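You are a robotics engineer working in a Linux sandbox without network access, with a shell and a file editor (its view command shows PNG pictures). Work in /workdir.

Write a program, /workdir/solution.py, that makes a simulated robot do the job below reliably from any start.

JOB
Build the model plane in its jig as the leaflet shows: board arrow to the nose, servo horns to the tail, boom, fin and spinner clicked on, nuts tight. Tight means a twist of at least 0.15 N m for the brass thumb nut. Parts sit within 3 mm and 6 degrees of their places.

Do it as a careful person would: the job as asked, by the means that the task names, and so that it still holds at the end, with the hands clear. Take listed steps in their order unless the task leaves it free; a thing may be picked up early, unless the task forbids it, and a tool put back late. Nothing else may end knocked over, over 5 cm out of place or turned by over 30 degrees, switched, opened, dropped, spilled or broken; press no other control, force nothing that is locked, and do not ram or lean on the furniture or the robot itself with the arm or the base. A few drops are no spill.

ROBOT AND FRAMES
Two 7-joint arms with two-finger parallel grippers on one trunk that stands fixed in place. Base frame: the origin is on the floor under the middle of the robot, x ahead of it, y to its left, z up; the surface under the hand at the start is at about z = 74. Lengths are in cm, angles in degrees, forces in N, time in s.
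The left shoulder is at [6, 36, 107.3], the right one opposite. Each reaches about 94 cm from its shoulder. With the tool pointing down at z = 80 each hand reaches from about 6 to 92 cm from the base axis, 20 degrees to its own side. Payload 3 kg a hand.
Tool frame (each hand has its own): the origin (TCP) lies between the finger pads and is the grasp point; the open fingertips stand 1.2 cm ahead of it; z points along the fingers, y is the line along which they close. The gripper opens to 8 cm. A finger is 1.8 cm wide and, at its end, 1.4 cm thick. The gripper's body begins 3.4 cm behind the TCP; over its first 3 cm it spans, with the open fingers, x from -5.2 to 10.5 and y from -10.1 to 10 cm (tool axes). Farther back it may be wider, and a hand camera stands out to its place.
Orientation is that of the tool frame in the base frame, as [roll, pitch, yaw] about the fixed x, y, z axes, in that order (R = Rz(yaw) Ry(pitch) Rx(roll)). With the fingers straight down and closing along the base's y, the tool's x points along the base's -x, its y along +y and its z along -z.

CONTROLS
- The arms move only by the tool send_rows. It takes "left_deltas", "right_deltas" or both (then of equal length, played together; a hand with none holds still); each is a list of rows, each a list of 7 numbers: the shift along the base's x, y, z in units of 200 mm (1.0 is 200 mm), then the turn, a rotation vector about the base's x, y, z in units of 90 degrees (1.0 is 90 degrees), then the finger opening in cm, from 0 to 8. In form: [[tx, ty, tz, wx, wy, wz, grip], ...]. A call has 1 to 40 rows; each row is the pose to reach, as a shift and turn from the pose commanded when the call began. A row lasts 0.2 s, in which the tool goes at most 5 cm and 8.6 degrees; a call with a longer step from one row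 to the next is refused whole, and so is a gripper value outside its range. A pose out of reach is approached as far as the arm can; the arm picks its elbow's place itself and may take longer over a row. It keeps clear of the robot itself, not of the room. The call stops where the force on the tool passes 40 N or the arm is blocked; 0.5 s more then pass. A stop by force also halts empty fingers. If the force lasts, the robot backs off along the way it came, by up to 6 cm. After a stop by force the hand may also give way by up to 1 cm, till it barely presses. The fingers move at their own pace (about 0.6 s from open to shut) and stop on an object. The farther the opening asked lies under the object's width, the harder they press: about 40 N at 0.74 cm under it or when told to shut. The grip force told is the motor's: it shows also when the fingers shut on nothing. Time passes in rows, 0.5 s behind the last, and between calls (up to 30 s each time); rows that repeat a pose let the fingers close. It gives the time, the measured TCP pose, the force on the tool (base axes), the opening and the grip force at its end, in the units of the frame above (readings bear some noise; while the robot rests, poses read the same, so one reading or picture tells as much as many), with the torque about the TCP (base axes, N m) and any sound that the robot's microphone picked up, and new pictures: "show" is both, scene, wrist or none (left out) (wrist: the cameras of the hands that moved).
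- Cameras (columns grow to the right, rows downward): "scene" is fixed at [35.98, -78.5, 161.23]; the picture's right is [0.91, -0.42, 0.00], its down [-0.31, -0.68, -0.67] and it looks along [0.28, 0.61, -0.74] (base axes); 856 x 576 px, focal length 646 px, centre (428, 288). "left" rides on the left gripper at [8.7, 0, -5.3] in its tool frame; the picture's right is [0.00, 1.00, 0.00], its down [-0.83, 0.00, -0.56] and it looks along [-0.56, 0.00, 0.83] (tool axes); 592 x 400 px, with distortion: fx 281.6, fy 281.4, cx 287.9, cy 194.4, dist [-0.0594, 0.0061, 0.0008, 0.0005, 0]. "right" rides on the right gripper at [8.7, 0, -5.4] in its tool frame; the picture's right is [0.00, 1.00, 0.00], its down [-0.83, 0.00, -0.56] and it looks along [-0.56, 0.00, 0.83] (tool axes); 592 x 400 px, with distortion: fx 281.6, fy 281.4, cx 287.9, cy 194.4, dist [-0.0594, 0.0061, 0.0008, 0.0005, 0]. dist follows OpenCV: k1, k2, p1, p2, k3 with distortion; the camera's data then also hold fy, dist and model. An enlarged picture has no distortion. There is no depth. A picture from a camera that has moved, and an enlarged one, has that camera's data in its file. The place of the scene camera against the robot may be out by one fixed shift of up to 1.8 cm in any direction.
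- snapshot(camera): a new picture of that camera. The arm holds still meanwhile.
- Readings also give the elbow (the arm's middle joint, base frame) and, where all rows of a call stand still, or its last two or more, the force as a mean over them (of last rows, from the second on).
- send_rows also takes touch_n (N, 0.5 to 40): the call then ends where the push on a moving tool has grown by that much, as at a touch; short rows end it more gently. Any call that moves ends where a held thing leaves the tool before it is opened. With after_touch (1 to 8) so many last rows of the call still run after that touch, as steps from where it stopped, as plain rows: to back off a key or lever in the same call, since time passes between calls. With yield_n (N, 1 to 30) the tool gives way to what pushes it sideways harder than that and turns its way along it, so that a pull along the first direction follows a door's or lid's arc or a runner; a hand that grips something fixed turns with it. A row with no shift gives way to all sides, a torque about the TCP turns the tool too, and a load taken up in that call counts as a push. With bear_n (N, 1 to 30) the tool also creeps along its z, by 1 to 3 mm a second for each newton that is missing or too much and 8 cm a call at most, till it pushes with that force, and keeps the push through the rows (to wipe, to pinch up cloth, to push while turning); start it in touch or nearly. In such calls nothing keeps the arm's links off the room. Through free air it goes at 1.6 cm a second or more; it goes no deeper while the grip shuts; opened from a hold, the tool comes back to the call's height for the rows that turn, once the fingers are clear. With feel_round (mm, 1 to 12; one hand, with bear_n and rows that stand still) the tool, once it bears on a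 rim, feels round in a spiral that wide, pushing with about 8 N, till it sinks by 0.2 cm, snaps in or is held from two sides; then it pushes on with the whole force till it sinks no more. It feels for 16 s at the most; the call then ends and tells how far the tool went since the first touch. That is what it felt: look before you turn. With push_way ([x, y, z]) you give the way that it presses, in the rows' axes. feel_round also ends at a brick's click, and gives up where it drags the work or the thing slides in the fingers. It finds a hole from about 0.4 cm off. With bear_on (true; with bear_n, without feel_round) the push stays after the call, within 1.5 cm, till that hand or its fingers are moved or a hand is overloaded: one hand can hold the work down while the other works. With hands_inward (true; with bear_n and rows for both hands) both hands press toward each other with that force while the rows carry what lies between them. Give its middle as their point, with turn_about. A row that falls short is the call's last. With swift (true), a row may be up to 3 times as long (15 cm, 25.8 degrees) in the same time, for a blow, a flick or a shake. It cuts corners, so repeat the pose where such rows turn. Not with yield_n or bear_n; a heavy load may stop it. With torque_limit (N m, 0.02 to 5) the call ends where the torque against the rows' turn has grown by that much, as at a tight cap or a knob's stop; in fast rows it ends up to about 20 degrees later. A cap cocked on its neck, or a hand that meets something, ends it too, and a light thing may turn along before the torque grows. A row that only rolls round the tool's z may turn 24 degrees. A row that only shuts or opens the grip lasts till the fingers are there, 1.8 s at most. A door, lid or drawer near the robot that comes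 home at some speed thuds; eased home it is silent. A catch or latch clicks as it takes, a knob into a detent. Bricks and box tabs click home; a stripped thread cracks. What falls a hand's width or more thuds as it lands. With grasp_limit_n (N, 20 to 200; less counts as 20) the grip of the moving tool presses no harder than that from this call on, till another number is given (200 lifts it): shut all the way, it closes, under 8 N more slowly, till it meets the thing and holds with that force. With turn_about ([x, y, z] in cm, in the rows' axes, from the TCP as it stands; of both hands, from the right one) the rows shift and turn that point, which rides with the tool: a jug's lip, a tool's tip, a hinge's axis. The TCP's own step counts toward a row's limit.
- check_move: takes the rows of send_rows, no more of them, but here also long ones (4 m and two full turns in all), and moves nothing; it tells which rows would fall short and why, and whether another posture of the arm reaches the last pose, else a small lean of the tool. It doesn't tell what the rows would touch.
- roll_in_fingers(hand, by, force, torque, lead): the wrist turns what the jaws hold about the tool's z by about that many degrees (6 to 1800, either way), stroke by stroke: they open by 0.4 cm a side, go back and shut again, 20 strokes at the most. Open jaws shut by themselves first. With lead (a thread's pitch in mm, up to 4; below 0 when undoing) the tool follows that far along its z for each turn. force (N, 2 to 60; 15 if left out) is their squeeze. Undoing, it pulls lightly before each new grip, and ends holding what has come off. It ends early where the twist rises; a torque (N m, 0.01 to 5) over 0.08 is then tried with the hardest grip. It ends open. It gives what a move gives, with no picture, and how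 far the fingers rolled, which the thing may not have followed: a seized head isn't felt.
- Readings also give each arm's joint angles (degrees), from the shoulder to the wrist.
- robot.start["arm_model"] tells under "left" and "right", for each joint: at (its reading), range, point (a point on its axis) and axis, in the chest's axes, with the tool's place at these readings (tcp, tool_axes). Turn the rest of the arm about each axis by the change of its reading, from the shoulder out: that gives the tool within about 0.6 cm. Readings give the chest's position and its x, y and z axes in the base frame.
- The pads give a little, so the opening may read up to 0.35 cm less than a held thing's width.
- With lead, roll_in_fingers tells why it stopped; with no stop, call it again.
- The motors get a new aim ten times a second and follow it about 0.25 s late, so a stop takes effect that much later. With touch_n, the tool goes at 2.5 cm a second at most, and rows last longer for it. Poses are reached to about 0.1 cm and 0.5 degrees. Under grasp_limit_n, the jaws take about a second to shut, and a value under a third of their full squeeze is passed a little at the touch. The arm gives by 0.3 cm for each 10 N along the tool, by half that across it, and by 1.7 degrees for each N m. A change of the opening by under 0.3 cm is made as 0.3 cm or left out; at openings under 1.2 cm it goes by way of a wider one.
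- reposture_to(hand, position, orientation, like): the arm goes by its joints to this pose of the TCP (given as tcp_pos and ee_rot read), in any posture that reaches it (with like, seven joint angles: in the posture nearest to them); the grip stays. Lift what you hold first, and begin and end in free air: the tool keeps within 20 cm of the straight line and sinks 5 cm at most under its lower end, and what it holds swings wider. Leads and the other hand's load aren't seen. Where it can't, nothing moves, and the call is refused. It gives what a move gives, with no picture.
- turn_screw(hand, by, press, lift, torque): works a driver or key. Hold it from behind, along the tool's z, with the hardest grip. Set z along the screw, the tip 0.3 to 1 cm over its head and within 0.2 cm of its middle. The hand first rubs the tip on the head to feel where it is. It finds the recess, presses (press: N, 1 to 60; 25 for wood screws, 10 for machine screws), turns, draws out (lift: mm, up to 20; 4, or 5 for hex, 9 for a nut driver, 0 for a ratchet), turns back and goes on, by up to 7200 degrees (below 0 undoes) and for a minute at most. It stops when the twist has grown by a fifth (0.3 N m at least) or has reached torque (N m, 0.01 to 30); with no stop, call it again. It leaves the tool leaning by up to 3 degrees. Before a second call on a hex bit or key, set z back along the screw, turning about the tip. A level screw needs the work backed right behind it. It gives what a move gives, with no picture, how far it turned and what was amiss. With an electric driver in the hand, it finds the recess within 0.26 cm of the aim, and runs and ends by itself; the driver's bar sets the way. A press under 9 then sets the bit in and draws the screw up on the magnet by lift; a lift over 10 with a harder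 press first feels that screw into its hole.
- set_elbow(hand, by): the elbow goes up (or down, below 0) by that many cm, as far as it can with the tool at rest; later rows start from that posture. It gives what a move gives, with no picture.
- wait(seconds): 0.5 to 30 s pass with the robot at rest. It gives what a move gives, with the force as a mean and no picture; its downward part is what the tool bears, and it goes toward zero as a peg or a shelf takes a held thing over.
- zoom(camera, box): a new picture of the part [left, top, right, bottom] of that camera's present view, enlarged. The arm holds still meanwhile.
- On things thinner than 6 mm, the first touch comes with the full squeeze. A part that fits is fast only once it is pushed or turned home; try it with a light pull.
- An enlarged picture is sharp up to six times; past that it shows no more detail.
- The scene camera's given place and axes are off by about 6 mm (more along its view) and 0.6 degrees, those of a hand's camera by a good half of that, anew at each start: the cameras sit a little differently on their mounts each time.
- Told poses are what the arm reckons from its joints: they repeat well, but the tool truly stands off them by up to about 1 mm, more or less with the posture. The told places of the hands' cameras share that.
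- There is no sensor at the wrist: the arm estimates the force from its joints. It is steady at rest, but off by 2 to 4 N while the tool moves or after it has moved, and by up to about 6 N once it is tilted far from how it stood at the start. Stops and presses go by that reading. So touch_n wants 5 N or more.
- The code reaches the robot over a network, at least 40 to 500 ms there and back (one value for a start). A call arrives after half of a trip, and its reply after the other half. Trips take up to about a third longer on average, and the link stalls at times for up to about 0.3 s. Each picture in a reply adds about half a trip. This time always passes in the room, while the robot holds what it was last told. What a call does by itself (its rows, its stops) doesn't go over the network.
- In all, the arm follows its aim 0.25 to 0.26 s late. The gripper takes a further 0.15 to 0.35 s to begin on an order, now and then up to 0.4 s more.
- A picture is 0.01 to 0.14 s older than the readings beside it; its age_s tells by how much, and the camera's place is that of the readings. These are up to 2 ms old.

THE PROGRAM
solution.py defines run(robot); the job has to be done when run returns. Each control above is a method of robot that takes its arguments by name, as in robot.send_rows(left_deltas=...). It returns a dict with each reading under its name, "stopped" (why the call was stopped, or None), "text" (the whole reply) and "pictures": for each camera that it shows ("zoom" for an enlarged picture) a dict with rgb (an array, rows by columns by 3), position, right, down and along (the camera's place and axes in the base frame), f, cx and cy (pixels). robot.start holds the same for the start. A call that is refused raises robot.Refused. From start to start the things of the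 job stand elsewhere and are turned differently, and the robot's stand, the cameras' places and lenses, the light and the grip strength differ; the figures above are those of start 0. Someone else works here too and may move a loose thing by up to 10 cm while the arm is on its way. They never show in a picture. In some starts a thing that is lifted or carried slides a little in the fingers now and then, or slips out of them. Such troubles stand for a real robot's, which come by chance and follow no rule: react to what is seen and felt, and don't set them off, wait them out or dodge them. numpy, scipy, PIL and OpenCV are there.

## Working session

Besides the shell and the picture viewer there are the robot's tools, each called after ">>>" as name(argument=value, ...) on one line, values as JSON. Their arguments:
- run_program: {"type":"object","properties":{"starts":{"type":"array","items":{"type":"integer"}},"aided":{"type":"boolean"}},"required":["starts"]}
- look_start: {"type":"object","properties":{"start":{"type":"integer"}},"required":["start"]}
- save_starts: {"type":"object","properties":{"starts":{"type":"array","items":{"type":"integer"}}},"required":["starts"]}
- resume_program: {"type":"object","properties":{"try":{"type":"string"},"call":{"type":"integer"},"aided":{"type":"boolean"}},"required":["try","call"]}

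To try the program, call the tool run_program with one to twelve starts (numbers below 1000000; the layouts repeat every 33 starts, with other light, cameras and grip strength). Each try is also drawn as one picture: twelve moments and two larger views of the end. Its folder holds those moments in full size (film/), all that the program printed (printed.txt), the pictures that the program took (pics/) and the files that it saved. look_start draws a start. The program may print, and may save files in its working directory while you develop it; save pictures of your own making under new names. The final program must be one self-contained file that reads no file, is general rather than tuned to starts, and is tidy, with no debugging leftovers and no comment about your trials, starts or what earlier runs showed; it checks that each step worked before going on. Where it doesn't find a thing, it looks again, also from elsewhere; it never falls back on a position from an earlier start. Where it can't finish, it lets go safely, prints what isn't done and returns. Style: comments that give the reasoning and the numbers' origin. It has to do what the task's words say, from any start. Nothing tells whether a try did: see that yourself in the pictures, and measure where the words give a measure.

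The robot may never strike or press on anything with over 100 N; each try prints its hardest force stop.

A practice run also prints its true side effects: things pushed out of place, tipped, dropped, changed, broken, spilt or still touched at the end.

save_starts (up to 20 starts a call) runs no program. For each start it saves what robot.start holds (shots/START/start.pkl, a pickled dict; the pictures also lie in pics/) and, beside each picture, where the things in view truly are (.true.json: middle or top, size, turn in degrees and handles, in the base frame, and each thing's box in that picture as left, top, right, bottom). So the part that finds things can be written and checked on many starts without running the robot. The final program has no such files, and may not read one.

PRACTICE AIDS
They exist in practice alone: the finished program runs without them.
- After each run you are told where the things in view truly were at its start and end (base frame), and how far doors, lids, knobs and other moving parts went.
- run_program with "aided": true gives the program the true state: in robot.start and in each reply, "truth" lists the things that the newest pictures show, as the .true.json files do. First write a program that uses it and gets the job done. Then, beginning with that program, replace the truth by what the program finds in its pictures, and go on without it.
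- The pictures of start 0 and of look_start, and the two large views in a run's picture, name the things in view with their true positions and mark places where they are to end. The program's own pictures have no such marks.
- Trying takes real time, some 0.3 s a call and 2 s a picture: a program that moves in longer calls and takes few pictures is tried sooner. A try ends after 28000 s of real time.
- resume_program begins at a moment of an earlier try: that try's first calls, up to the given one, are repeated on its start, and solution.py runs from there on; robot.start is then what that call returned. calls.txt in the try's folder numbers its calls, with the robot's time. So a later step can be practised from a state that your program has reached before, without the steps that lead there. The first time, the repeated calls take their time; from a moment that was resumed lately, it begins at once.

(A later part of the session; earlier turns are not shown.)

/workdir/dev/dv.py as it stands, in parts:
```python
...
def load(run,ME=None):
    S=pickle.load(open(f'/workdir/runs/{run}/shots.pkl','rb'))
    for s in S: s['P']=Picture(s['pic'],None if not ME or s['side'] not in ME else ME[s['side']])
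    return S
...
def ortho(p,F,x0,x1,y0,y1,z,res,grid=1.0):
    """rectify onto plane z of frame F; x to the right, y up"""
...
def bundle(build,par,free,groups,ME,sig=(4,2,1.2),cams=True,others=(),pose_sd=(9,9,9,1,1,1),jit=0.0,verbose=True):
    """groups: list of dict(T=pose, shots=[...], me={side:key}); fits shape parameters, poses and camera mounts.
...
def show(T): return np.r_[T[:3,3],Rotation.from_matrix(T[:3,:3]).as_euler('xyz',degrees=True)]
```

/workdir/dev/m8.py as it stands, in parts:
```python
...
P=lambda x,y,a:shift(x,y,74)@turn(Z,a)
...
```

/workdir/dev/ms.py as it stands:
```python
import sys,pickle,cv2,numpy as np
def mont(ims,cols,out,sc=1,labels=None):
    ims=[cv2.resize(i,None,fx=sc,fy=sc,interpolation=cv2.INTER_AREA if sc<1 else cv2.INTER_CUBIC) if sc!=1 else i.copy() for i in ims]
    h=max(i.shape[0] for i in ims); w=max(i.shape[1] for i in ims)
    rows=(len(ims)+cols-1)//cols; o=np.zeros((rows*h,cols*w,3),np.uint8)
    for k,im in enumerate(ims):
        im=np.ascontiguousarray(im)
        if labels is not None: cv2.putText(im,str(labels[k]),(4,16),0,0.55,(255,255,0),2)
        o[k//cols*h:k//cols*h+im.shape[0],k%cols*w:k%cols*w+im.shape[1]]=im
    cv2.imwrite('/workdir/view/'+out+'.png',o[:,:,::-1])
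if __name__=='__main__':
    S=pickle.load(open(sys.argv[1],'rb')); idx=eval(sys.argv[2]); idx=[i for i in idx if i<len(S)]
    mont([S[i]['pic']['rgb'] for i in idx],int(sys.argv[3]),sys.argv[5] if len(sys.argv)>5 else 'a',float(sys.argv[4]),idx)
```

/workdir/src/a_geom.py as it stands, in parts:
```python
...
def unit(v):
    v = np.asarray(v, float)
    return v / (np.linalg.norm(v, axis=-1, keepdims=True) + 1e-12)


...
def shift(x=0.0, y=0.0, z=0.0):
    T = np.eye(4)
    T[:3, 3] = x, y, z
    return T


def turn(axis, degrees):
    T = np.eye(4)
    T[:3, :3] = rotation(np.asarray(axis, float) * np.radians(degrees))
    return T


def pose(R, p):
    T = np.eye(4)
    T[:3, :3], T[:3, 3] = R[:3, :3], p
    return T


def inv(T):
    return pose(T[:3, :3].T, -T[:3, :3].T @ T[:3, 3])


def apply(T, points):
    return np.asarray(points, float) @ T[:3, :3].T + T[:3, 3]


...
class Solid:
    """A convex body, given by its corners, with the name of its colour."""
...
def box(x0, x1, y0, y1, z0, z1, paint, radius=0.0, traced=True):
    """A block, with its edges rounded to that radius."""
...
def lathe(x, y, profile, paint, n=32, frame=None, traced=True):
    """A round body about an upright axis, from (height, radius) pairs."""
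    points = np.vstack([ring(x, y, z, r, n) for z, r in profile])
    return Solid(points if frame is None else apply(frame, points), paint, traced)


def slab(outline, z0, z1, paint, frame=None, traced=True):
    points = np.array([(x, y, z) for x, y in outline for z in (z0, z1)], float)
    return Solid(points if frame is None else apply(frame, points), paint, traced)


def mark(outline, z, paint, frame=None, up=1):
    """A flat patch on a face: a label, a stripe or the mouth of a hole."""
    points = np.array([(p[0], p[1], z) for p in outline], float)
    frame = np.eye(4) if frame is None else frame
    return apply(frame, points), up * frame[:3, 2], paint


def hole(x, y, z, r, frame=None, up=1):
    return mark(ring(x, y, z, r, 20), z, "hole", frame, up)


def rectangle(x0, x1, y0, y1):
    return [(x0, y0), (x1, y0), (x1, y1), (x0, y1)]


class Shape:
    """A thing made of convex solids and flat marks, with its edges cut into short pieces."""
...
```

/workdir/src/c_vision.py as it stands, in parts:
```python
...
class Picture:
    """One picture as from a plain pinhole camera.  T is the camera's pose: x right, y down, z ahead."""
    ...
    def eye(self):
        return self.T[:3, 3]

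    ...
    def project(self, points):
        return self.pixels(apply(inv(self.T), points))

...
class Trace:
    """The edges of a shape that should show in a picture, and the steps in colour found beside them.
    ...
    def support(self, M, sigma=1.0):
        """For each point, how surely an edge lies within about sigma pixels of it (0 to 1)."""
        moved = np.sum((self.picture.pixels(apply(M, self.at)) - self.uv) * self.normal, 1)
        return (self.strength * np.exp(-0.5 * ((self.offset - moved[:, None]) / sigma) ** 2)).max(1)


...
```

View /workdir/view/a.png

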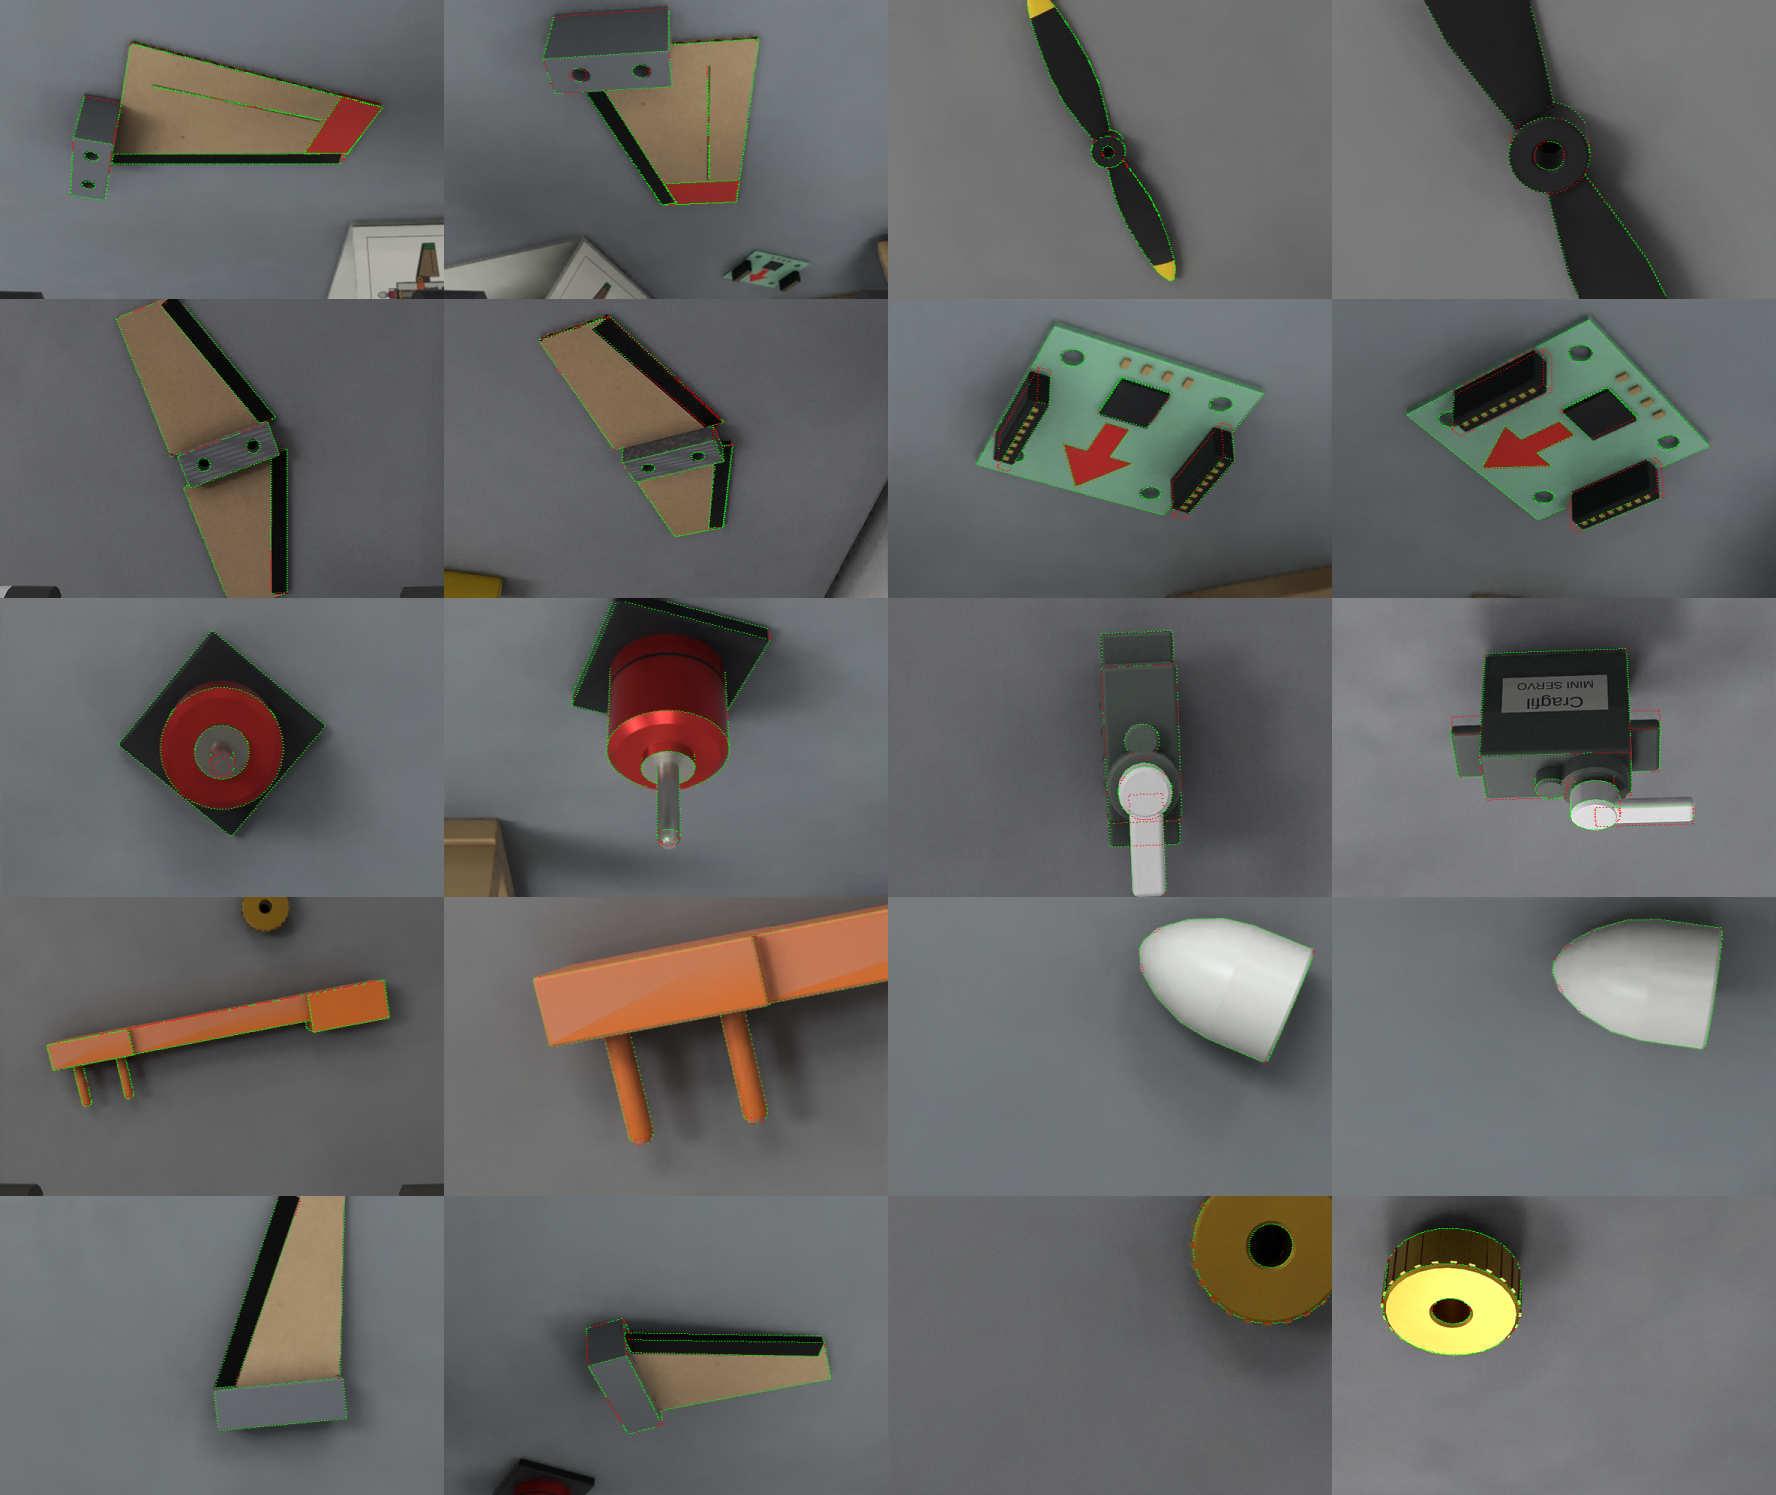

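```bash
cd /workdir && python3 -c "
import pickle
S=pickle.load(open('runs/011_start3/shots.pkl','rb'))
for i in range(46,62): s=S[i]; print(i,s['tag'],s['side'],s.get('gap'),s['p'],s['R'].round(2).tolist(),s['q'])
"; python3 dev/ms.py runs/011_start3/shots.pkl "range(46,58)" 3 .7 a; cat dev/e5.py | tail -25
```

```text
46 hand right 2.03 [52.   12.   97.02] [[-1.0, -0.0, 0.0], [-0.0, 1.0, 0.0], [-0.0, 0.0, -1.0]] [10.6, 2.7, 17.1, 131.5, -1.3, 45.7, 28.7]
47 hand right 2.03 [52.   12.   97.02] [[-1.0, -0.0, 0.0], [-0.0, 1.0, 0.0], [-0.0, 0.0, -1.0]] [10.6, 2.7, 17.1, 131.5, -1.3, 45.7, 28.7]
48 hand right 2.03 [52.02 12.04 97.02] [[-0.0, 1.0, -0.0], [1.0, 0.0, -0.0], [-0.0, -0.0, -1.0]] [8.5, 2.9, 19.1, 131.3, -1.1, 46.1, -61.6]
49 hand right 2.03 [52.02 12.04 97.02] [[-0.0, 1.0, -0.0], [1.0, 0.0, -0.0], [-0.0, -0.0, -1.0]] [8.5, 2.9, 19.1, 131.3, -1.1, 46.1, -61.6]
50 hand right 7.96 [52.02 12.04 97.02] [[-0.0, 1.0, -0.0], [1.0, 0.0, -0.0], [-0.0, -0.0, -1.0]] [8.5, 2.9, 19.1, 131.3, -1.1, 46.1, -61.6]
51 hand right 7.96 [52.02 12.04 97.02] [[-0.0, 1.0, -0.0], [1.0, 0.0, -0.0], [-0.0, -0.0, -1.0]] [8.5, 2.9, 19.1, 131.3, -1.1, 46.1, -61.6]
52 hand right 7.96 [52.   11.98 97.02] [[1.0, -0.0, 0.0], [0.0, -1.0, 0.0], [-0.0, -0.0, -1.0]] [6.4, 2.9, 21.3, 131.3, -1.7, 46.1, -151.2]
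53 hand right 7.96 [52.   11.98 97.02] [[1.0, -0.0, 0.0], [0.0, -1.0, 0.0], [-0.0, -0.0, -1.0]] [6.4, 2.9, 21.3, 131.3, -1.7, 46.1, -151.2]
54 fing left 7.96 [52.01 11.97 96.99] [[-1.0, -0.0, -0.0], [-0.0, 1.0, -0.0], [0.0, -0.0, -1.0]] [11.5, 3.0, 16.1, 131.1, -1.0, 46.2, 28.4]
55 fing left 7.96 [52.01 11.97 96.99] [[-1.0, -0.0, -0.0], [-0.0, 1.0, -0.0], [0.0, -0.0, -1.0]] [11.5, 3.0, 16.1, 131.1, -1.0, 46.2, 28.4]
56 fing left 4.96 [52.01 11.97 96.99] [[-1.0, -0.0, -0.0], [-0.0, 1.0, -0.0], [0.0, -0.0, -1.0]] [11.5, 3.0, 16.1, 131.1, -1.0, 46.2, 28.4]
57 fing left 4.96 [52.01 11.97 96.99] [[-1.0, -0.0, -0.0], [-0.0, 1.0, -0.0], [0.0, -0.0, -1.0]] [11.5, 3.0, 16.1, 131.1, -1.0, 46.2, 28.4]
58 fing left 1.96 [52.01 11.97 96.99] [[-1.0, -0.0, -0.0], [-0.0, 1.0, -0.0], [0.0, -0.0, -1.0]] [11.5, 3.0, 16.1, 131.1, -1.0, 46.2, 28.4]
59 fing left 1.96 [52.01 11.97 96.99] [[-1.0, -0.0, -0.0], [-0.0, 1.0, -0.0], [0.0, -0.0, -1.0]] [11.5, 3.0, 16.1, 131.1, -1.0, 46.2, 28.4]
60 fing left 0.0 [52.01 11.97 96.99] [[-1.0, -0.0, -0.0], [-0.0, 1.0, -0.0], [0.0, -0.0, -1.0]] [11.5, 3.0, 16.1, 131.1, -1.0, 46.2, 28.4]
61 fing left 0.0 [52.01 11.97 96.99] [[-1.0, -0.0, -0.0], [-0.0, 1.0, -0.0], [0.0, -0.0, -1.0]] [11.5, 3.0, 16.1, 131.1, -1.0, 46.2, 28.4]
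    A['left'].go(park['left'])
    F=lambda x,y,z: np.array([67.1+y,-3.5-x,74+z])
    for yaw,tilt in ((0,25),(45,45),(90,12),(90,55),(135,40),(20,65)):
        view('right','nose',F(13,0,8),21,yaw,tilt,[(F(14.5,0,8),10),(F(9,0,7.5),10),(F(3,-5.6,9.5),10),(F(11,0,4),20)],95)
    for yaw,tilt in ((0,25),(50,40),(90,12),(-40,45)):
        view('right','mid',F(0,0,8),21,yaw,tilt,[(F(0,0,8),8),(F(-6,0,7.5),9),(F(3,5.6,9.5),10)],95)
    r=A['right']; r.go([50,-25,105],DOWN); r.yaw=0
    l=A['left']
    r.go([52,-16,104],Rz(90)@Ry(-30)@DOWN)
    for k,(yaw,g) in enumerate(((0,2),(-90,2),(-90,8),(-180,8))):
        if k==3: l.go(None,Rz(-135)@DOWN)
        l.go([52,12,97],Rz(yaw)@DOWN,g=g,hold=5); o=robot.snapshot(camera='right'); pic=o['pictures']['right']
        SHOTS.append(dict(tag='hand',side='right',pic=pic,p=l.mp,R=l.mR,q=l.q,gap=l.gap))
        uv,z=proj(pic,l.mp+[0,0,2]); w=12/z[0]*pic['f']/2; h=w*400/592; u,v=uv[0]
        o=robot.zoom(camera='right',box=[u-w,v-h,u+w,v+h]); SHOTS.append(dict(tag='hand',side='right',pic=o['pictures']['zoom'],p=l.mp,R=l.mR,q=l.q,gap=l.gap))
    l.go(None,Rz(-90)@DOWN); l.go(None,DOWN)
    r.go(park['right'],DOWN)
    for g in (8,5,2,0):
        o=l.go(None,None,g,hold=6,show='wrist'); SHOTS.append(dict(tag='fing',side='left',pic=o['pictures']['left'],p=l.mp,R=l.mR,q=l.q,gap=l.gap))
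        u=288+g*15+15; o=robot.zoom(camera='left',box=[u-100,260,u+100,395]); SHOTS.append(dict(tag='fing',side='left',pic=o['pictures']['zoom'],p=l.mp,R=l.mR,q=l.q,gap=l.gap))
    l.g=8
    for yaw,tilt in ((0,25),(-50,40),(-90,12),(-130,45),(45,45)):
        view('left','tail',F(-12,0,8),21,yaw,tilt,[(F(-15.5,0,8),8),(F(-8,0,7.5),10),(F(-26,0,3),18)],95)
    pickle.dump(SHOTS,open('shots.pkl','wb'))
    print([(i,s['tag']) for i,s in enumerate(SHOTS) if i==0 or SHOTS[i-1]['tag']!=s['tag']])
```

View /workdir/view/a.png

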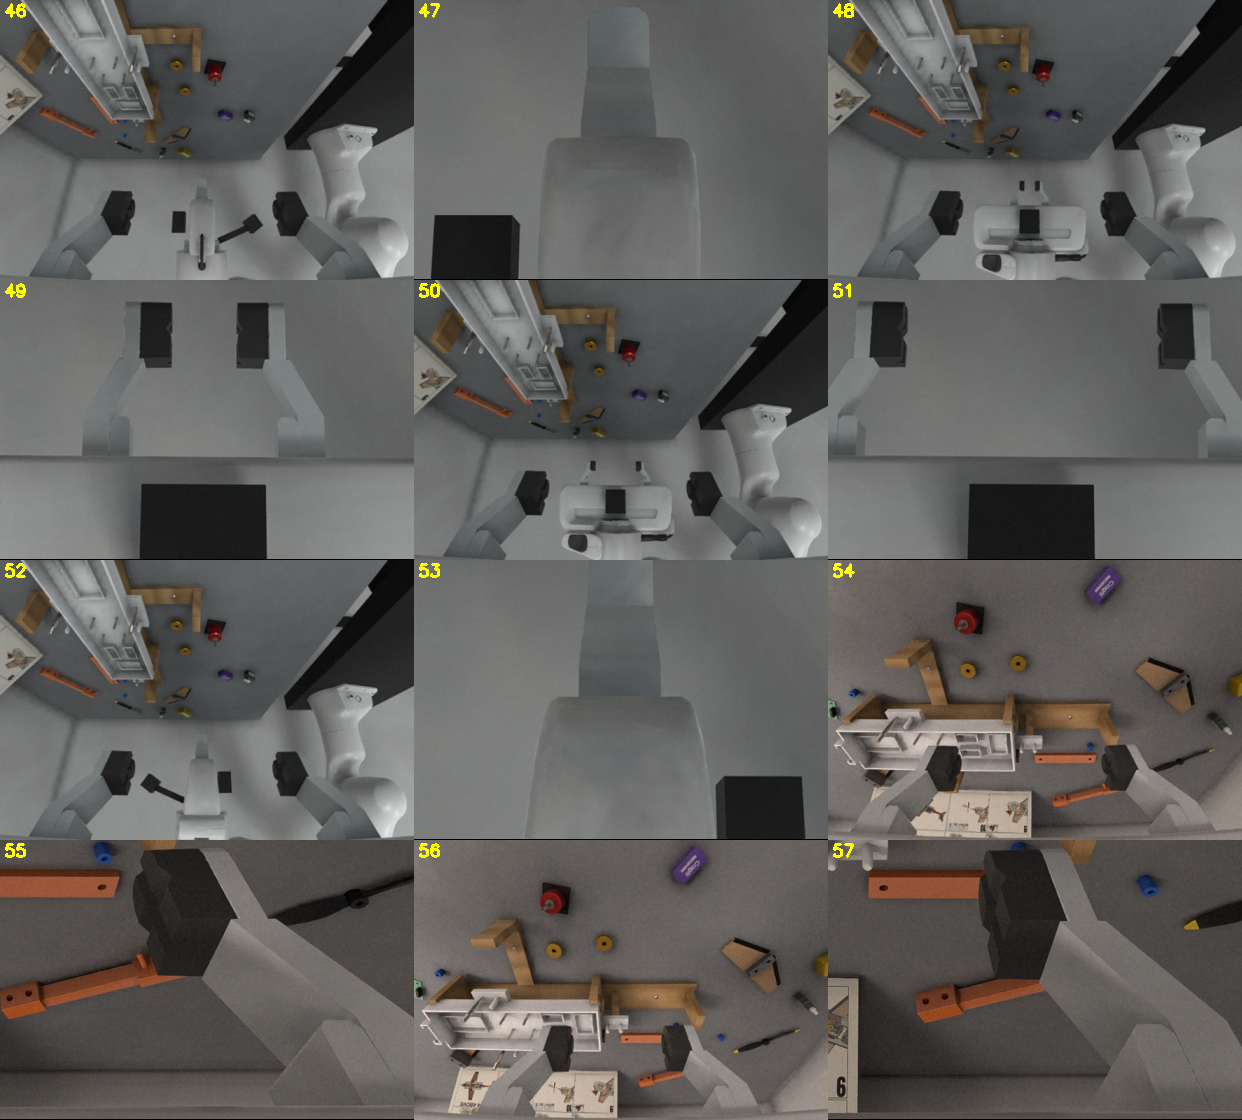

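```bash
cd /workdir && cat > dev/m9.py <<'EOF'
exec(open('/workdir/dev/dv.py').read())
F,ME,_=pickle.load(open('/workdir/dev/cal3b.pkl','rb'))
S=load('011_start3',ME)
def H(i): return pose(S[i]['R'],S[i]['p'])
XZ=pose(np.array([X,-Z,Y]).T,[0,0,0]); YZ=pose(np.array([Y,-Z,-X]).T,[0,0,0])
ims=[ortho(S[46]['P'],H(46)@XZ,-13,13,-2,16,0,.032),ortho(S[52]['P'],H(52)@XZ,-13,13,-2,16,0,.032),ortho(S[48]['P'],H(48)@YZ,-13,13,-2,16,0,.032),ortho(S[49]['P'],H(49)@YZ,-5.2,5.2,-2,5.2,0,.0128,.5)]
mont(ims,2,'a')
for i in (46,52,48): print(apply(inv(H(i)),S[i]['P'].eye))
EOF
python3 dev/m9.py
```

```text
[ -0.191 -38.786  -7.482]
[ 0.3   38.762 -7.55 ]
[-38.849   0.132  -7.415]
```

View /workdir/view/a.png

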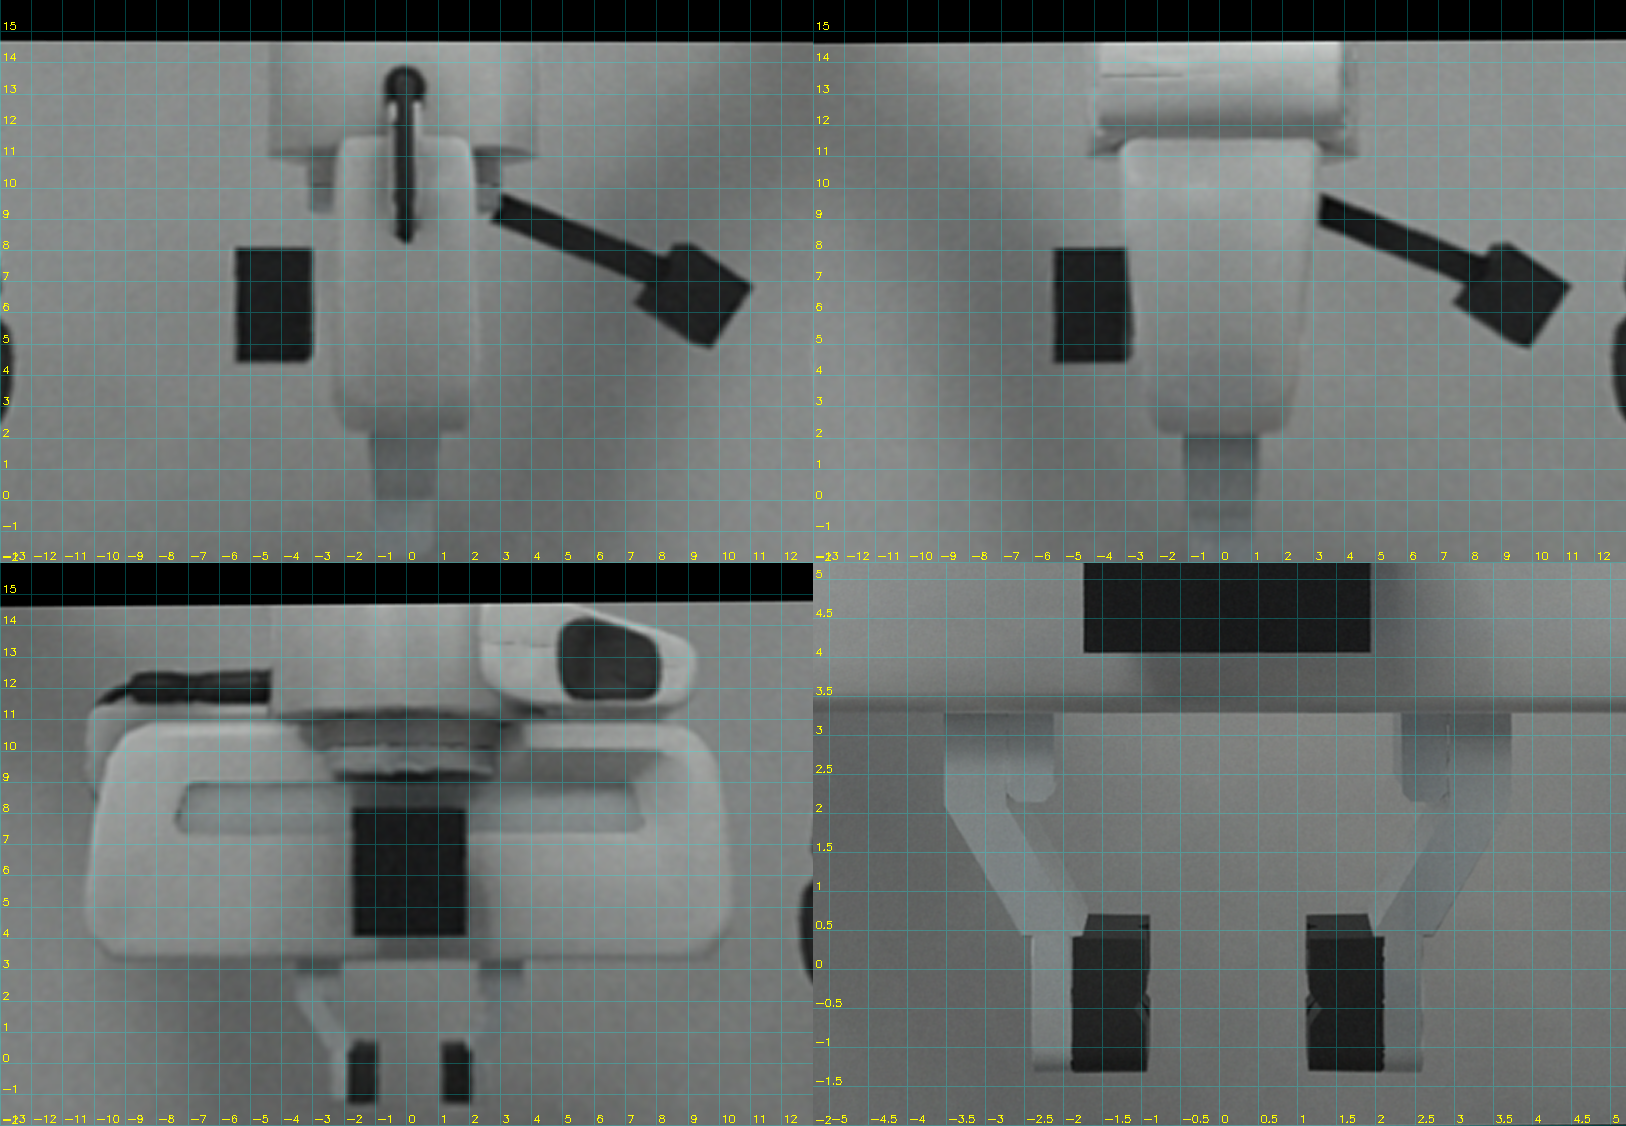

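```bash
cd /workdir
cat > src/b_kit.py <<'EOF'


# ----------------------------------------------------------------------------------------------
# The kit.  All sizes were measured by fitting these shapes to enlarged pictures from several sides.
# The plane's frame has its origin on the table under the tray's middle, x to the nose, y to port.
# A part's own axes are the plane's when it is mounted; motor, propeller and spinner have z along the shaft.
# ----------------------------------------------------------------------------------------------

SIDES = (-1, 1)
FLOOR, PAD_TOP, SHAFT_Z = 6.85, 7.325, 8.75


def peg(x, y, r, z0, z1, paint="white"):
    return lathe(x, y, [(z0, r), (z1 - 0.15, r), (z1, r - 0.1)], paint, 16)


def pocket(x, y, a, b, top):
    """Four walls with a lead-in, round an opening of half sizes a and b."""
    walls = []
    for k in range(4):
        near, wide = (a, b + 0.27) if k % 2 == 0 else (b, a)
        section = ((near, FLOOR), (near + 0.27, FLOOR), (near + 0.27, top), (near + 0.12, top), (near, top - 0.19))
        walls.append(Solid(apply(shift(x, y) @ turn(Z, 90 * k), [(u, v, z) for v in (-wide, wide) for u, z in section]),
                           "white"))
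    return walls


def fuselage_shape():
    solids = [box(-12.9, 12.9, -4.4, 4.4, 6.58, FLOOR, "white", traced=False),
              box(-17.4, -13, -1.2, 1.2, 6.58, PAD_TOP, "white"),
              box(13, 16, -2.3, 2.3, 6.58, FLOOR, "white"),
              box(14.83, 15.76, -0.69, 0.69, FLOOR, 7.32, "white"),
              box(12.7, 13, -2.0, 2.0, 9.13, 9.95, "white"),
              *pocket(-10.4, 0, 1.15, 2.05, 7.45), *pocket(9.2, 0, 3.15, 1.55, 7.65)]
    for s in SIDES:
        solids += [box(-13, 13, s * 4.22, s * 4.5, 6.58, 9.13, "white"),
                   box(s * 12.72, s * 13, -4.22, 4.22, 6.58, 9.13, "white"),
                   box(0.31, 5.5, s * 4.5, s * 6.5, 6.58, PAD_TOP, "white"),
                   box(12.7, 13.96, s * 2.0, s * 2.3, FLOOR, 9.95, "white"),
                   box(13.58, 13.96, s * 1.49, s * 2.0, FLOOR, 9.95, "white"),
                   peg(1.8, s * 1.8, 0.2, FLOOR, 9.255), peg(-1.8, s * 1.8, 0.2, FLOOR, 9.255),
                   peg(1.6, s * 5.5, 0.3, PAD_TOP, 9.3), peg(4.0, s * 5.5, 0.29, PAD_TOP, 12.16),
                   peg(-15.21 + s, 0, 0.3, PAD_TOP, 8.95), *pocket(-5.8, s * 1.7, 1.45, 0.71, 7.85)]
    return Shape(solids, step=0.12)


def jig_shape():
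    solids = [box(-30, 14, -3, 3, 0, 0.75, "wood"), box(-0.8, 2.2, -14.6, 14.6, 0, 0.74, "wood"),
              box(-29.4, -28.2, -1.6, 1.6, 0.75, 7.3, "wood"), box(-16, -14.8, -1.2, 1.2, 0.75, 6.58, "wood")]
    for s in SIDES:
        solids += [box(-0.8, 2.2, s * 13.4, s * 14.6, 0.74, 7.3, "wood"),
                   box(s * 11.6, s * 12.8, -5.2, 5.2, 0.75, 6.58, "wood")]
        for t in SIDES:
            solids += [box(s * 11.6, s * 12.8, t * 4.5, t * 5.2, 6.58, 7.66, "wood"),
                       box(s * 12.8, s * 13.6, t * 2.8, t * 4.2, 5.2, 7.66, "wood")]
    return Shape(solids, step=0.2)


def through(places, top, r):
    """Both mouths of holes that go right through."""
    return [hole(x, y, z, r, up=up) for x, y in places for z, up in ((top, 1), (0, -1))]


def sheet(root, tip, z0, z1, frame=None):
    """A cardboard panel and its black leading edge, from (trailing x, leading x, span) at root and tip."""
    (t0, l0, y0), (t1, l1, y1) = root, tip
    along = unit([l1 - l0, y1 - y0])
    inward = 0.78 * np.sign(y1 - y0) * np.array([-along[1], along[0]])
    strip = [(l0, y0), (l1, y1), tuple(np.array([l1, y1]) + inward), (l0 - 0.78 / abs(along[1]), y0)]
    marks = [mark(strip, z, "black", frame, up) for z, up in ((z1, 1), (z0, -1))]
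    return slab([(t0, y0), (l0, y0), (l1, y1), (t1, y1)], z0, z1, "card", frame), marks


def wing_shape(s, paint):
    panel, marks = sheet((-6.2, 2.65, s * 0.9), (-5.68, -0.87, s * 13.55), 0, 0.3)
    tip = [(-5.77, s * 11.22), (-1.17, s * 11.22), (-1.8, s * 13.55), (-5.68, s * 13.55)]
    return Shape([box(-2.4, 2.4, -0.9, 0.9, 0, 3.0, "grey"), panel],
                 marks + [mark(tip, 0.3, paint)] + through([(-1.2, 0), (1.2, 0)], 3.0, 0.34), step=0.12)


def tailplane_shape():
    (a, marks_a), (b, marks_b) = (sheet((-2.61, 2.66, s * 0.8), (-2.61, 0.27, s * 7.61), 0, 0.3) for s in SIDES)
    return Shape([box(-2.2, 2.2, -0.8, 0.8, 0, 1.2, "grey"), a, b],
                 marks_a + marks_b + through([(-1.2, 0), (1.2, 0)], 1.2, 0.3), step=0.1)


def fin_shape():
    panel, marks = sheet((-2.2, 2.22, 1.4), (-3.0, -0.76, 8.0), -0.15, 0.15, turn(X, 90))
    return Shape([box(-2.2, 2.2, -0.9, 0.9, 0, 1.4, "grey"), panel],
                 marks + [hole(s * 1.2, 0, 0, 0.3, up=-1) for s in SIDES])


def boom_shape():
    return Shape([box(-2, 2, -1, 1, 0, 2, "orange"), box(-11.42, -2, -0.7, 0.7, 0, 1.4, "orange"),
                  box(-15.8, -11.42, -1, 1, 0, 1.4, "orange")]
                 + [peg(-13.6 + 1.2 * s, 0, 0.25, 1.4, 3.8, "orange") for s in SIDES],
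                 through([(-1, 0), (1, 0)], 2, 0.34), step=0.1)


def board_shape():
    arrow = [(-0.18, -0.3), (0.92, -0.3), (0.92, -0.9), (2.32, 0), (0.92, 0.9), (0.92, 0.3), (-0.18, 0.3)]
    return Shape([box(-2.5, 2.5, -2.5, 2.5, 0, 0.16, "mint"), box(-1.7, -0.5, -0.6, 0.6, 0.16, 0.28, "black")]
                 + [box(-1.1, 1.1, s * 2.0, s * 2.5, 0.16, 1.1, "black") for s in SIDES],
                 [mark(arrow, 0.16, "red")] + through([(1.8 * s, 1.8 * t) for s in SIDES for t in SIDES], 0.16, 0.255))


def servo_shape():
    return Shape([box(-1.4, 1.4, -0.65, 0.65, 0, 2.6, "slate"), box(-1.95, 1.95, -0.64, 0.64, 1.85, 2.05, "slate"),
                  lathe(-0.7, 0, [(2.6, 0.62), (3.0, 0.62)], "slate"), lathe(0.1, 0, [(2.6, 0.3), (2.9, 0.3)], "slate"),
                  lathe(-0.7, 0, [(3.0, 0.45), (3.58, 0.45)], "white"), box(-2.48, -0.7, -0.28, 0.28, 3.36, 3.55, "white")],
                 [mark(rectangle(-1, 1, 0.6, 1.5), s * 0.65, "white", turn(X, 90), s) for s in SIDES], step=0.06)


def motor_shape():
    return Shape([box(-1.9, 1.9, -1.9, 1.9, 0, 0.4, "black"), lathe(0, 0, [(0.4, 1.4), (2.82, 1.4), (3.0, 1.2)], "red"),
                  lathe(0, 0, [(3.0, 0.6), (3.35, 0.6)], "steel"), peg(0, 0, 0.25, 3.35, 5.48, "steel")])


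def propeller_shape():
    # Stations along a blade: radius, half chord, and how far the twist lifts one edge.
    stations = [(0.65, 0.4, 0.18), (1.6, 0.6, 0.27), (2.8, 0.82, 0.34), (4.0, 0.85, 0.29), (5.3, 0.74, 0.21),
                (6.5, 0.55, 0.13), (7.1, 0.39, 0.07), (7.58, 0.1, 0.02)]
    solids = [lathe(0, 0, [(0, 0.75), (1, 0.75)], "black")]
    for s in SIDES:
        solids += [Solid([(s * x, s * e * w, 0.52 + e * lift + t) for x, w, lift in pair for e in SIDES
                          for t in (-0.03, 0.03)], "yellow" if pair[0][0] > 6 else "black")
                   for pair in zip(stations, stations[1:])]
    return Shape(solids, through([(0, 0)], 1, 0.29))


def spinner_shape():
    profile = [(0, 1.1), (1.16, 1.1), (1.7, 1.01), (2.2, 0.8), (2.6, 0.52), (2.8, 0.28), (2.88, 0.05)]
    return Shape([lathe(0, 0, profile, "white")], [hole(0, 0, 0, 0.29, up=-1)], step=0.05)


def nut_shape():
    return Shape([lathe(0, 0, [(0.3, 1.22), (1.27, 1.22)], "brass"), lathe(0, 0, [(0, 0.7), (0.3, 0.7)], "brass")],
                 through([(0, 0)], 1.27, 0.35), step=0.05)


def spacer_shape():
    return Shape([lathe(0, 0, [(0, 0.6), (1.27, 0.6)], "blue")], through([(0, 0)], 1.27, 0.24), step=0.04)


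def battery_shape():
    return Shape([box(-3.1, 3.1, -1.5, 1.5, 0, 2.2, "yellow", 0.25)],
                 [mark(rectangle(-2.22, 2.22, -1.11, 1.11), 2.2, "label")])


def receiver_shape():
    return Shape([box(-1.1, 1.1, -2, 2, 0, 1.8, "purple", 0.15)])


def bridge_shape():
    return Shape([box(-1.3, 1.3, -6.7, 6.7, 0, 0.79, "orange")], through([(0, -5.5), (0, 5.5)], 0.79, 0.36))


FUSELAGE, JIG = fuselage_shape(), jig_shape()
EOF
cat > dev/r1.py <<'EOF'
exec(open('/workdir/dev/dv.py').read())
import json
# jig pose in each saved start from the scene + hand pictures, coarse search then a top view in the jig's frame
out={}
for n in range(23):
    st=pickle.load(open(f'/workdir/shots/{n}/start.pkl','rb')); P={k:Picture(v) for k,v in st['pictures'].items()}
    xs=np.arange(25,115,.25); ys=np.arange(-70,90,.25); G=np.stack([*np.meshgrid(xs,ys,indexing='ij')],-1)
    acc=0
    for k,p in P.items():
        uv=p.project(np.dstack([G,np.full(G.shape[:2],82.)])).astype(np.float32); im=cv2.remap(p.rgb,uv,None,cv2.INTER_LINEAR).astype(np.float32)
        v=im.min(2); v=np.clip(v/np.median(p.rgb.min(2))-1,0,.7)
        K=np.zeros((60,130),np.float32); K[:]=-1; K[12:48,13:117]=1; K[K<0]*=(K>0).sum()/(K<0).sum()
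        acc=acc+cv2.filter2D(v,-1,K)
    acc[xs<52]=-1e9; acc[xs>78]=-1e9; acc[:,np.abs(ys)>18]=-1e9
    i,j=np.unravel_index(acc.argmax(),acc.shape); best=None
    for dx in (-1,0,1):
      for dy in (-1.5,0,1.5):
        g=dict(T=shift(xs[i]+dx,ys[j]+dy,74)@turn(Z,-90),shots=[dict(P=P[k],side=k,pic=st['pictures'][k]) for k in ('left','right')],me={'left':'left','right':'right'})
        try: bundle(lambda p:FUSELAGE,{},[],[g],{'left':np.eye(4),'right':np.eye(4)},sig=(5,3,2),cams=False,verbose=False,pose_sd=(9,9,.01,.001,.001,1))
        except Exception: continue
        su=np.concatenate([Trace(s['P'],FUSELAGE,g['T'],3).support(inv(s['P'].T)@g['T'],1.5) for s in g['shots']]).mean()
        if best is None or su>best[0]: best=(su,g['T'])
    out[n]=best[1]; print(n,show(best[1]).round(1),round(best[0],2),np.round(st['left_tcp_pos']),np.round(st['right_tcp_pos']),P['scene'].eye.round(),st['chest position'],st['arm_model']['left']['point'][1])
pickle.dump(out,open('/workdir/dev/F23.pkl','wb'))
EOF
time python3 dev/r1.py
```

```text
0 [ 62.2  -8.9  73.9  -0.   -0.1 -89.8] 0.69 [ 59.  30. 108.] [ 60. -24. 112.] [ 36. -78. 161.] [0.0, 0.02, 107.29] [6.0, 36.0, 0.0]
1 [ 60.8   2.9  74.    0.    0.8 -90.7] 0.35 [ 52.  20. 105.] [ 49. -24. 108.] [ 37.  36. 187.] [0.02, 0.0, 107.3] [6.0, 36.0, 0.0]
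2 [ 62.5  -9.3  73.8  -0.2   0.3 -89.8] 0.36 [ 55.  24. 107.] [ 51. -19. 111.] [ 23. -88. 136.] [-0.01, 0.0, 107.31] [6.0, 36.0, 0.0]
3 [ 67.4  -1.   73.9  -0.7   1.2 -90. ] 0.44 [ 50.  25. 111.] [ 62. -20. 110.] [ 43.  15. 191.] [0.0, -0.0, 107.32] [6.0, 36.0, 0.0]
4 [ 61.9  -3.4  74.1  -0.7   0.  -90.3] 0.4 [ 56.  30. 112.] [ 55. -17. 105.] [ -4. -99. 149.] [0.0, -0.0, 107.29] [6.0, 36.0, 0.0]
5 [ 66.9  -1.2  74.2  -2.   -0.5 -90.1] 0.47 [ 63.  28. 115.] [ 61. -20. 107.] [ 26. -20. 185.] [0.0, -0.02, 107.29] [6.0, 36.0, 0.0]
6 [ 62.    2.7  74.1   1.1   0.6 -89.6] 0.52 [ 63.  26. 114.] [ 59. -21. 114.] [ 28.  19. 188.] [0.0, 0.01, 107.3] [6.0, 36.0, 0.0]
7 [ 61.9   1.4  74.5   0.7   0.4 -89.7] 0.63 [ 55.  28. 113.] [ 59. -12. 114.] [ 12. -68. 158.] [0.0, 0.0, 107.3] [6.0, 36.0, 0.0]
8 [ 62.1   1.6  74.1   0.8   0.1 -90.1] 0.61 [ 56.  26. 107.] [ 58. -23. 115.] [ 35.  -9. 193.] [-0.0, -0.0, 107.3] [6.0, 36.0, 0.0]
9 [ 67.1  -8.1  74.3   0.1   0.3 -89.5] 0.67 [ 58.  21. 113.] [ 44. -27. 108.] [ 28. -71. 204.] [0.0, 0.02, 107.31] [6.0, 36.0, 0.0]
10 [ 60.5  -2.4  74.1  -0.1   1.8 -90.3] 0.34 [ 49.  21. 106.] [ 49. -24. 108.] [  9. -50. 206.] [-0.01, 0.01, 107.29] [6.0, 36.0, 0.0]
11 [ 62.   -8.4  73.9  -0.2  -0.4 -90.2] 0.65 [ 61.  32. 104.] [ 58. -14. 111.] [ 40. -82. 153.] [-0.01, -0.0, 107.31] [6.0, 36.0, 0.0]
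12 [ 62.3  11.8  73.8   0.6   0.2 -90.1] 0.63 [ 45.  27. 106.] [ 61.  -5. 114.] [ -2. -87. 169.] [0.01, 0.01, 107.3] [6.0, 36.0, 0.0]
13 [ 66.1   0.3  74.4  -1.1   0.2 -90.1] 0.45 [ 55.  29. 113.] [ 63. -20. 110.] [   9. -124.  197.] [-0.01, -0.02, 107.29] [6.0, 36.0, 0.0]
14 [ 62.2   1.2  74.2   0.3  -0.6 -90.2] 0.69 [ 48.  24. 106.] [ 65. -19. 113.] [ 34. -89. 152.] [-0.0, -0.01, 107.32] [6.0, 36.0, 0.0]
15 [ 62.4 -13.7  74.2   0.2   0.3 -90.4] 0.66 [ 63.  14. 109.] [ 54. -31. 111.] [ 26. -91. 141.] [-0.0, 0.0, 107.29] [6.0, 36.0, 0.0]
16 [ 61.7  -5.5  74.1  -0.2   0.4 -90.1] 0.46 [ 60.  28. 112.] [ 57. -26. 108.] [ 19. -83. 146.] [-0.02, -0.0, 107.3] [6.0, 36.0, 0.0]
17 [ 67.1  -3.2  73.9  -0.6   0.5 -90. ] 0.69 [ 58.  22. 107.] [ 53. -25. 110.] [  26. -106.  173.] [-0.01, 0.01, 107.32] [6.0, 36.0, 0.0]
18 [ 61.6  -9.7  73.8  -1.3   0.5 -90.6] 0.44 [ 52.  22. 111.] [ 52. -28. 105.] [ 39. -59. 178.] [0.02, 0.0, 107.32] [6.0, 36.0, 0.0]
19 [ 62.3 -12.7  73.5   0.1  -0.3 -90. ] 0.49 [ 68.  14. 109.] [ 57. -32. 114.] [  3. -69. 156.] [0.01, -0.01, 107.29] [6.0, 36.0, 0.0]
20 [ 61.7  -3.3  73.9   0.1   0.1 -90.8] 0.58 [ 49.  28. 105.] [ 51. -19. 113.] [ 35.  24. 195.] [0.0, -0.01, 107.29] [6.0, 36.0, 0.0]
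21 [ 67.1  -3.5  74.2  -1.    0.4 -89.9] 0.56 [ 61.  19. 108.] [ 57. -32. 113.] [ 48. -97. 123.] [-0.01, 0.01, 107.3] [6.0, 36.0, 0.0]
22 [ 67.3 -10.8  74.2   0.1   1.2 -89.4] 0.32 [ 48.  22. 113.] [ 64. -21. 106.] [ 37. -27. 189.] [-0.0, 0.02, 107.28] [6.0, 36.0, 0.0]
real	0m21.918s
user	0m21.196s
sys	0m0.398s
```

```bash
cd /workdir && cat > dev/r2.py <<'EOF'
exec(open('/workdir/dev/dv.py').read())
Fs=pickle.load(open('/workdir/dev/F23.pkl','rb')); ims=[]; ns=[0,7,8,9,11,12,14,15,17,19,20,21]
for n in ns:
    st=pickle.load(open(f'/workdir/shots/{n}/start.pkl','rb')); p=Picture(st['pictures']['scene'])
    T=shift(*Fs[n][:2,3],74)@turn(Z,-90)
    ims.append(ortho(p,T,-95,75,-50,65,0,.29,10))
mont(ims,3,'a',1,ns)
EOF
python3 dev/r2.py
```

```text
(no output)
```

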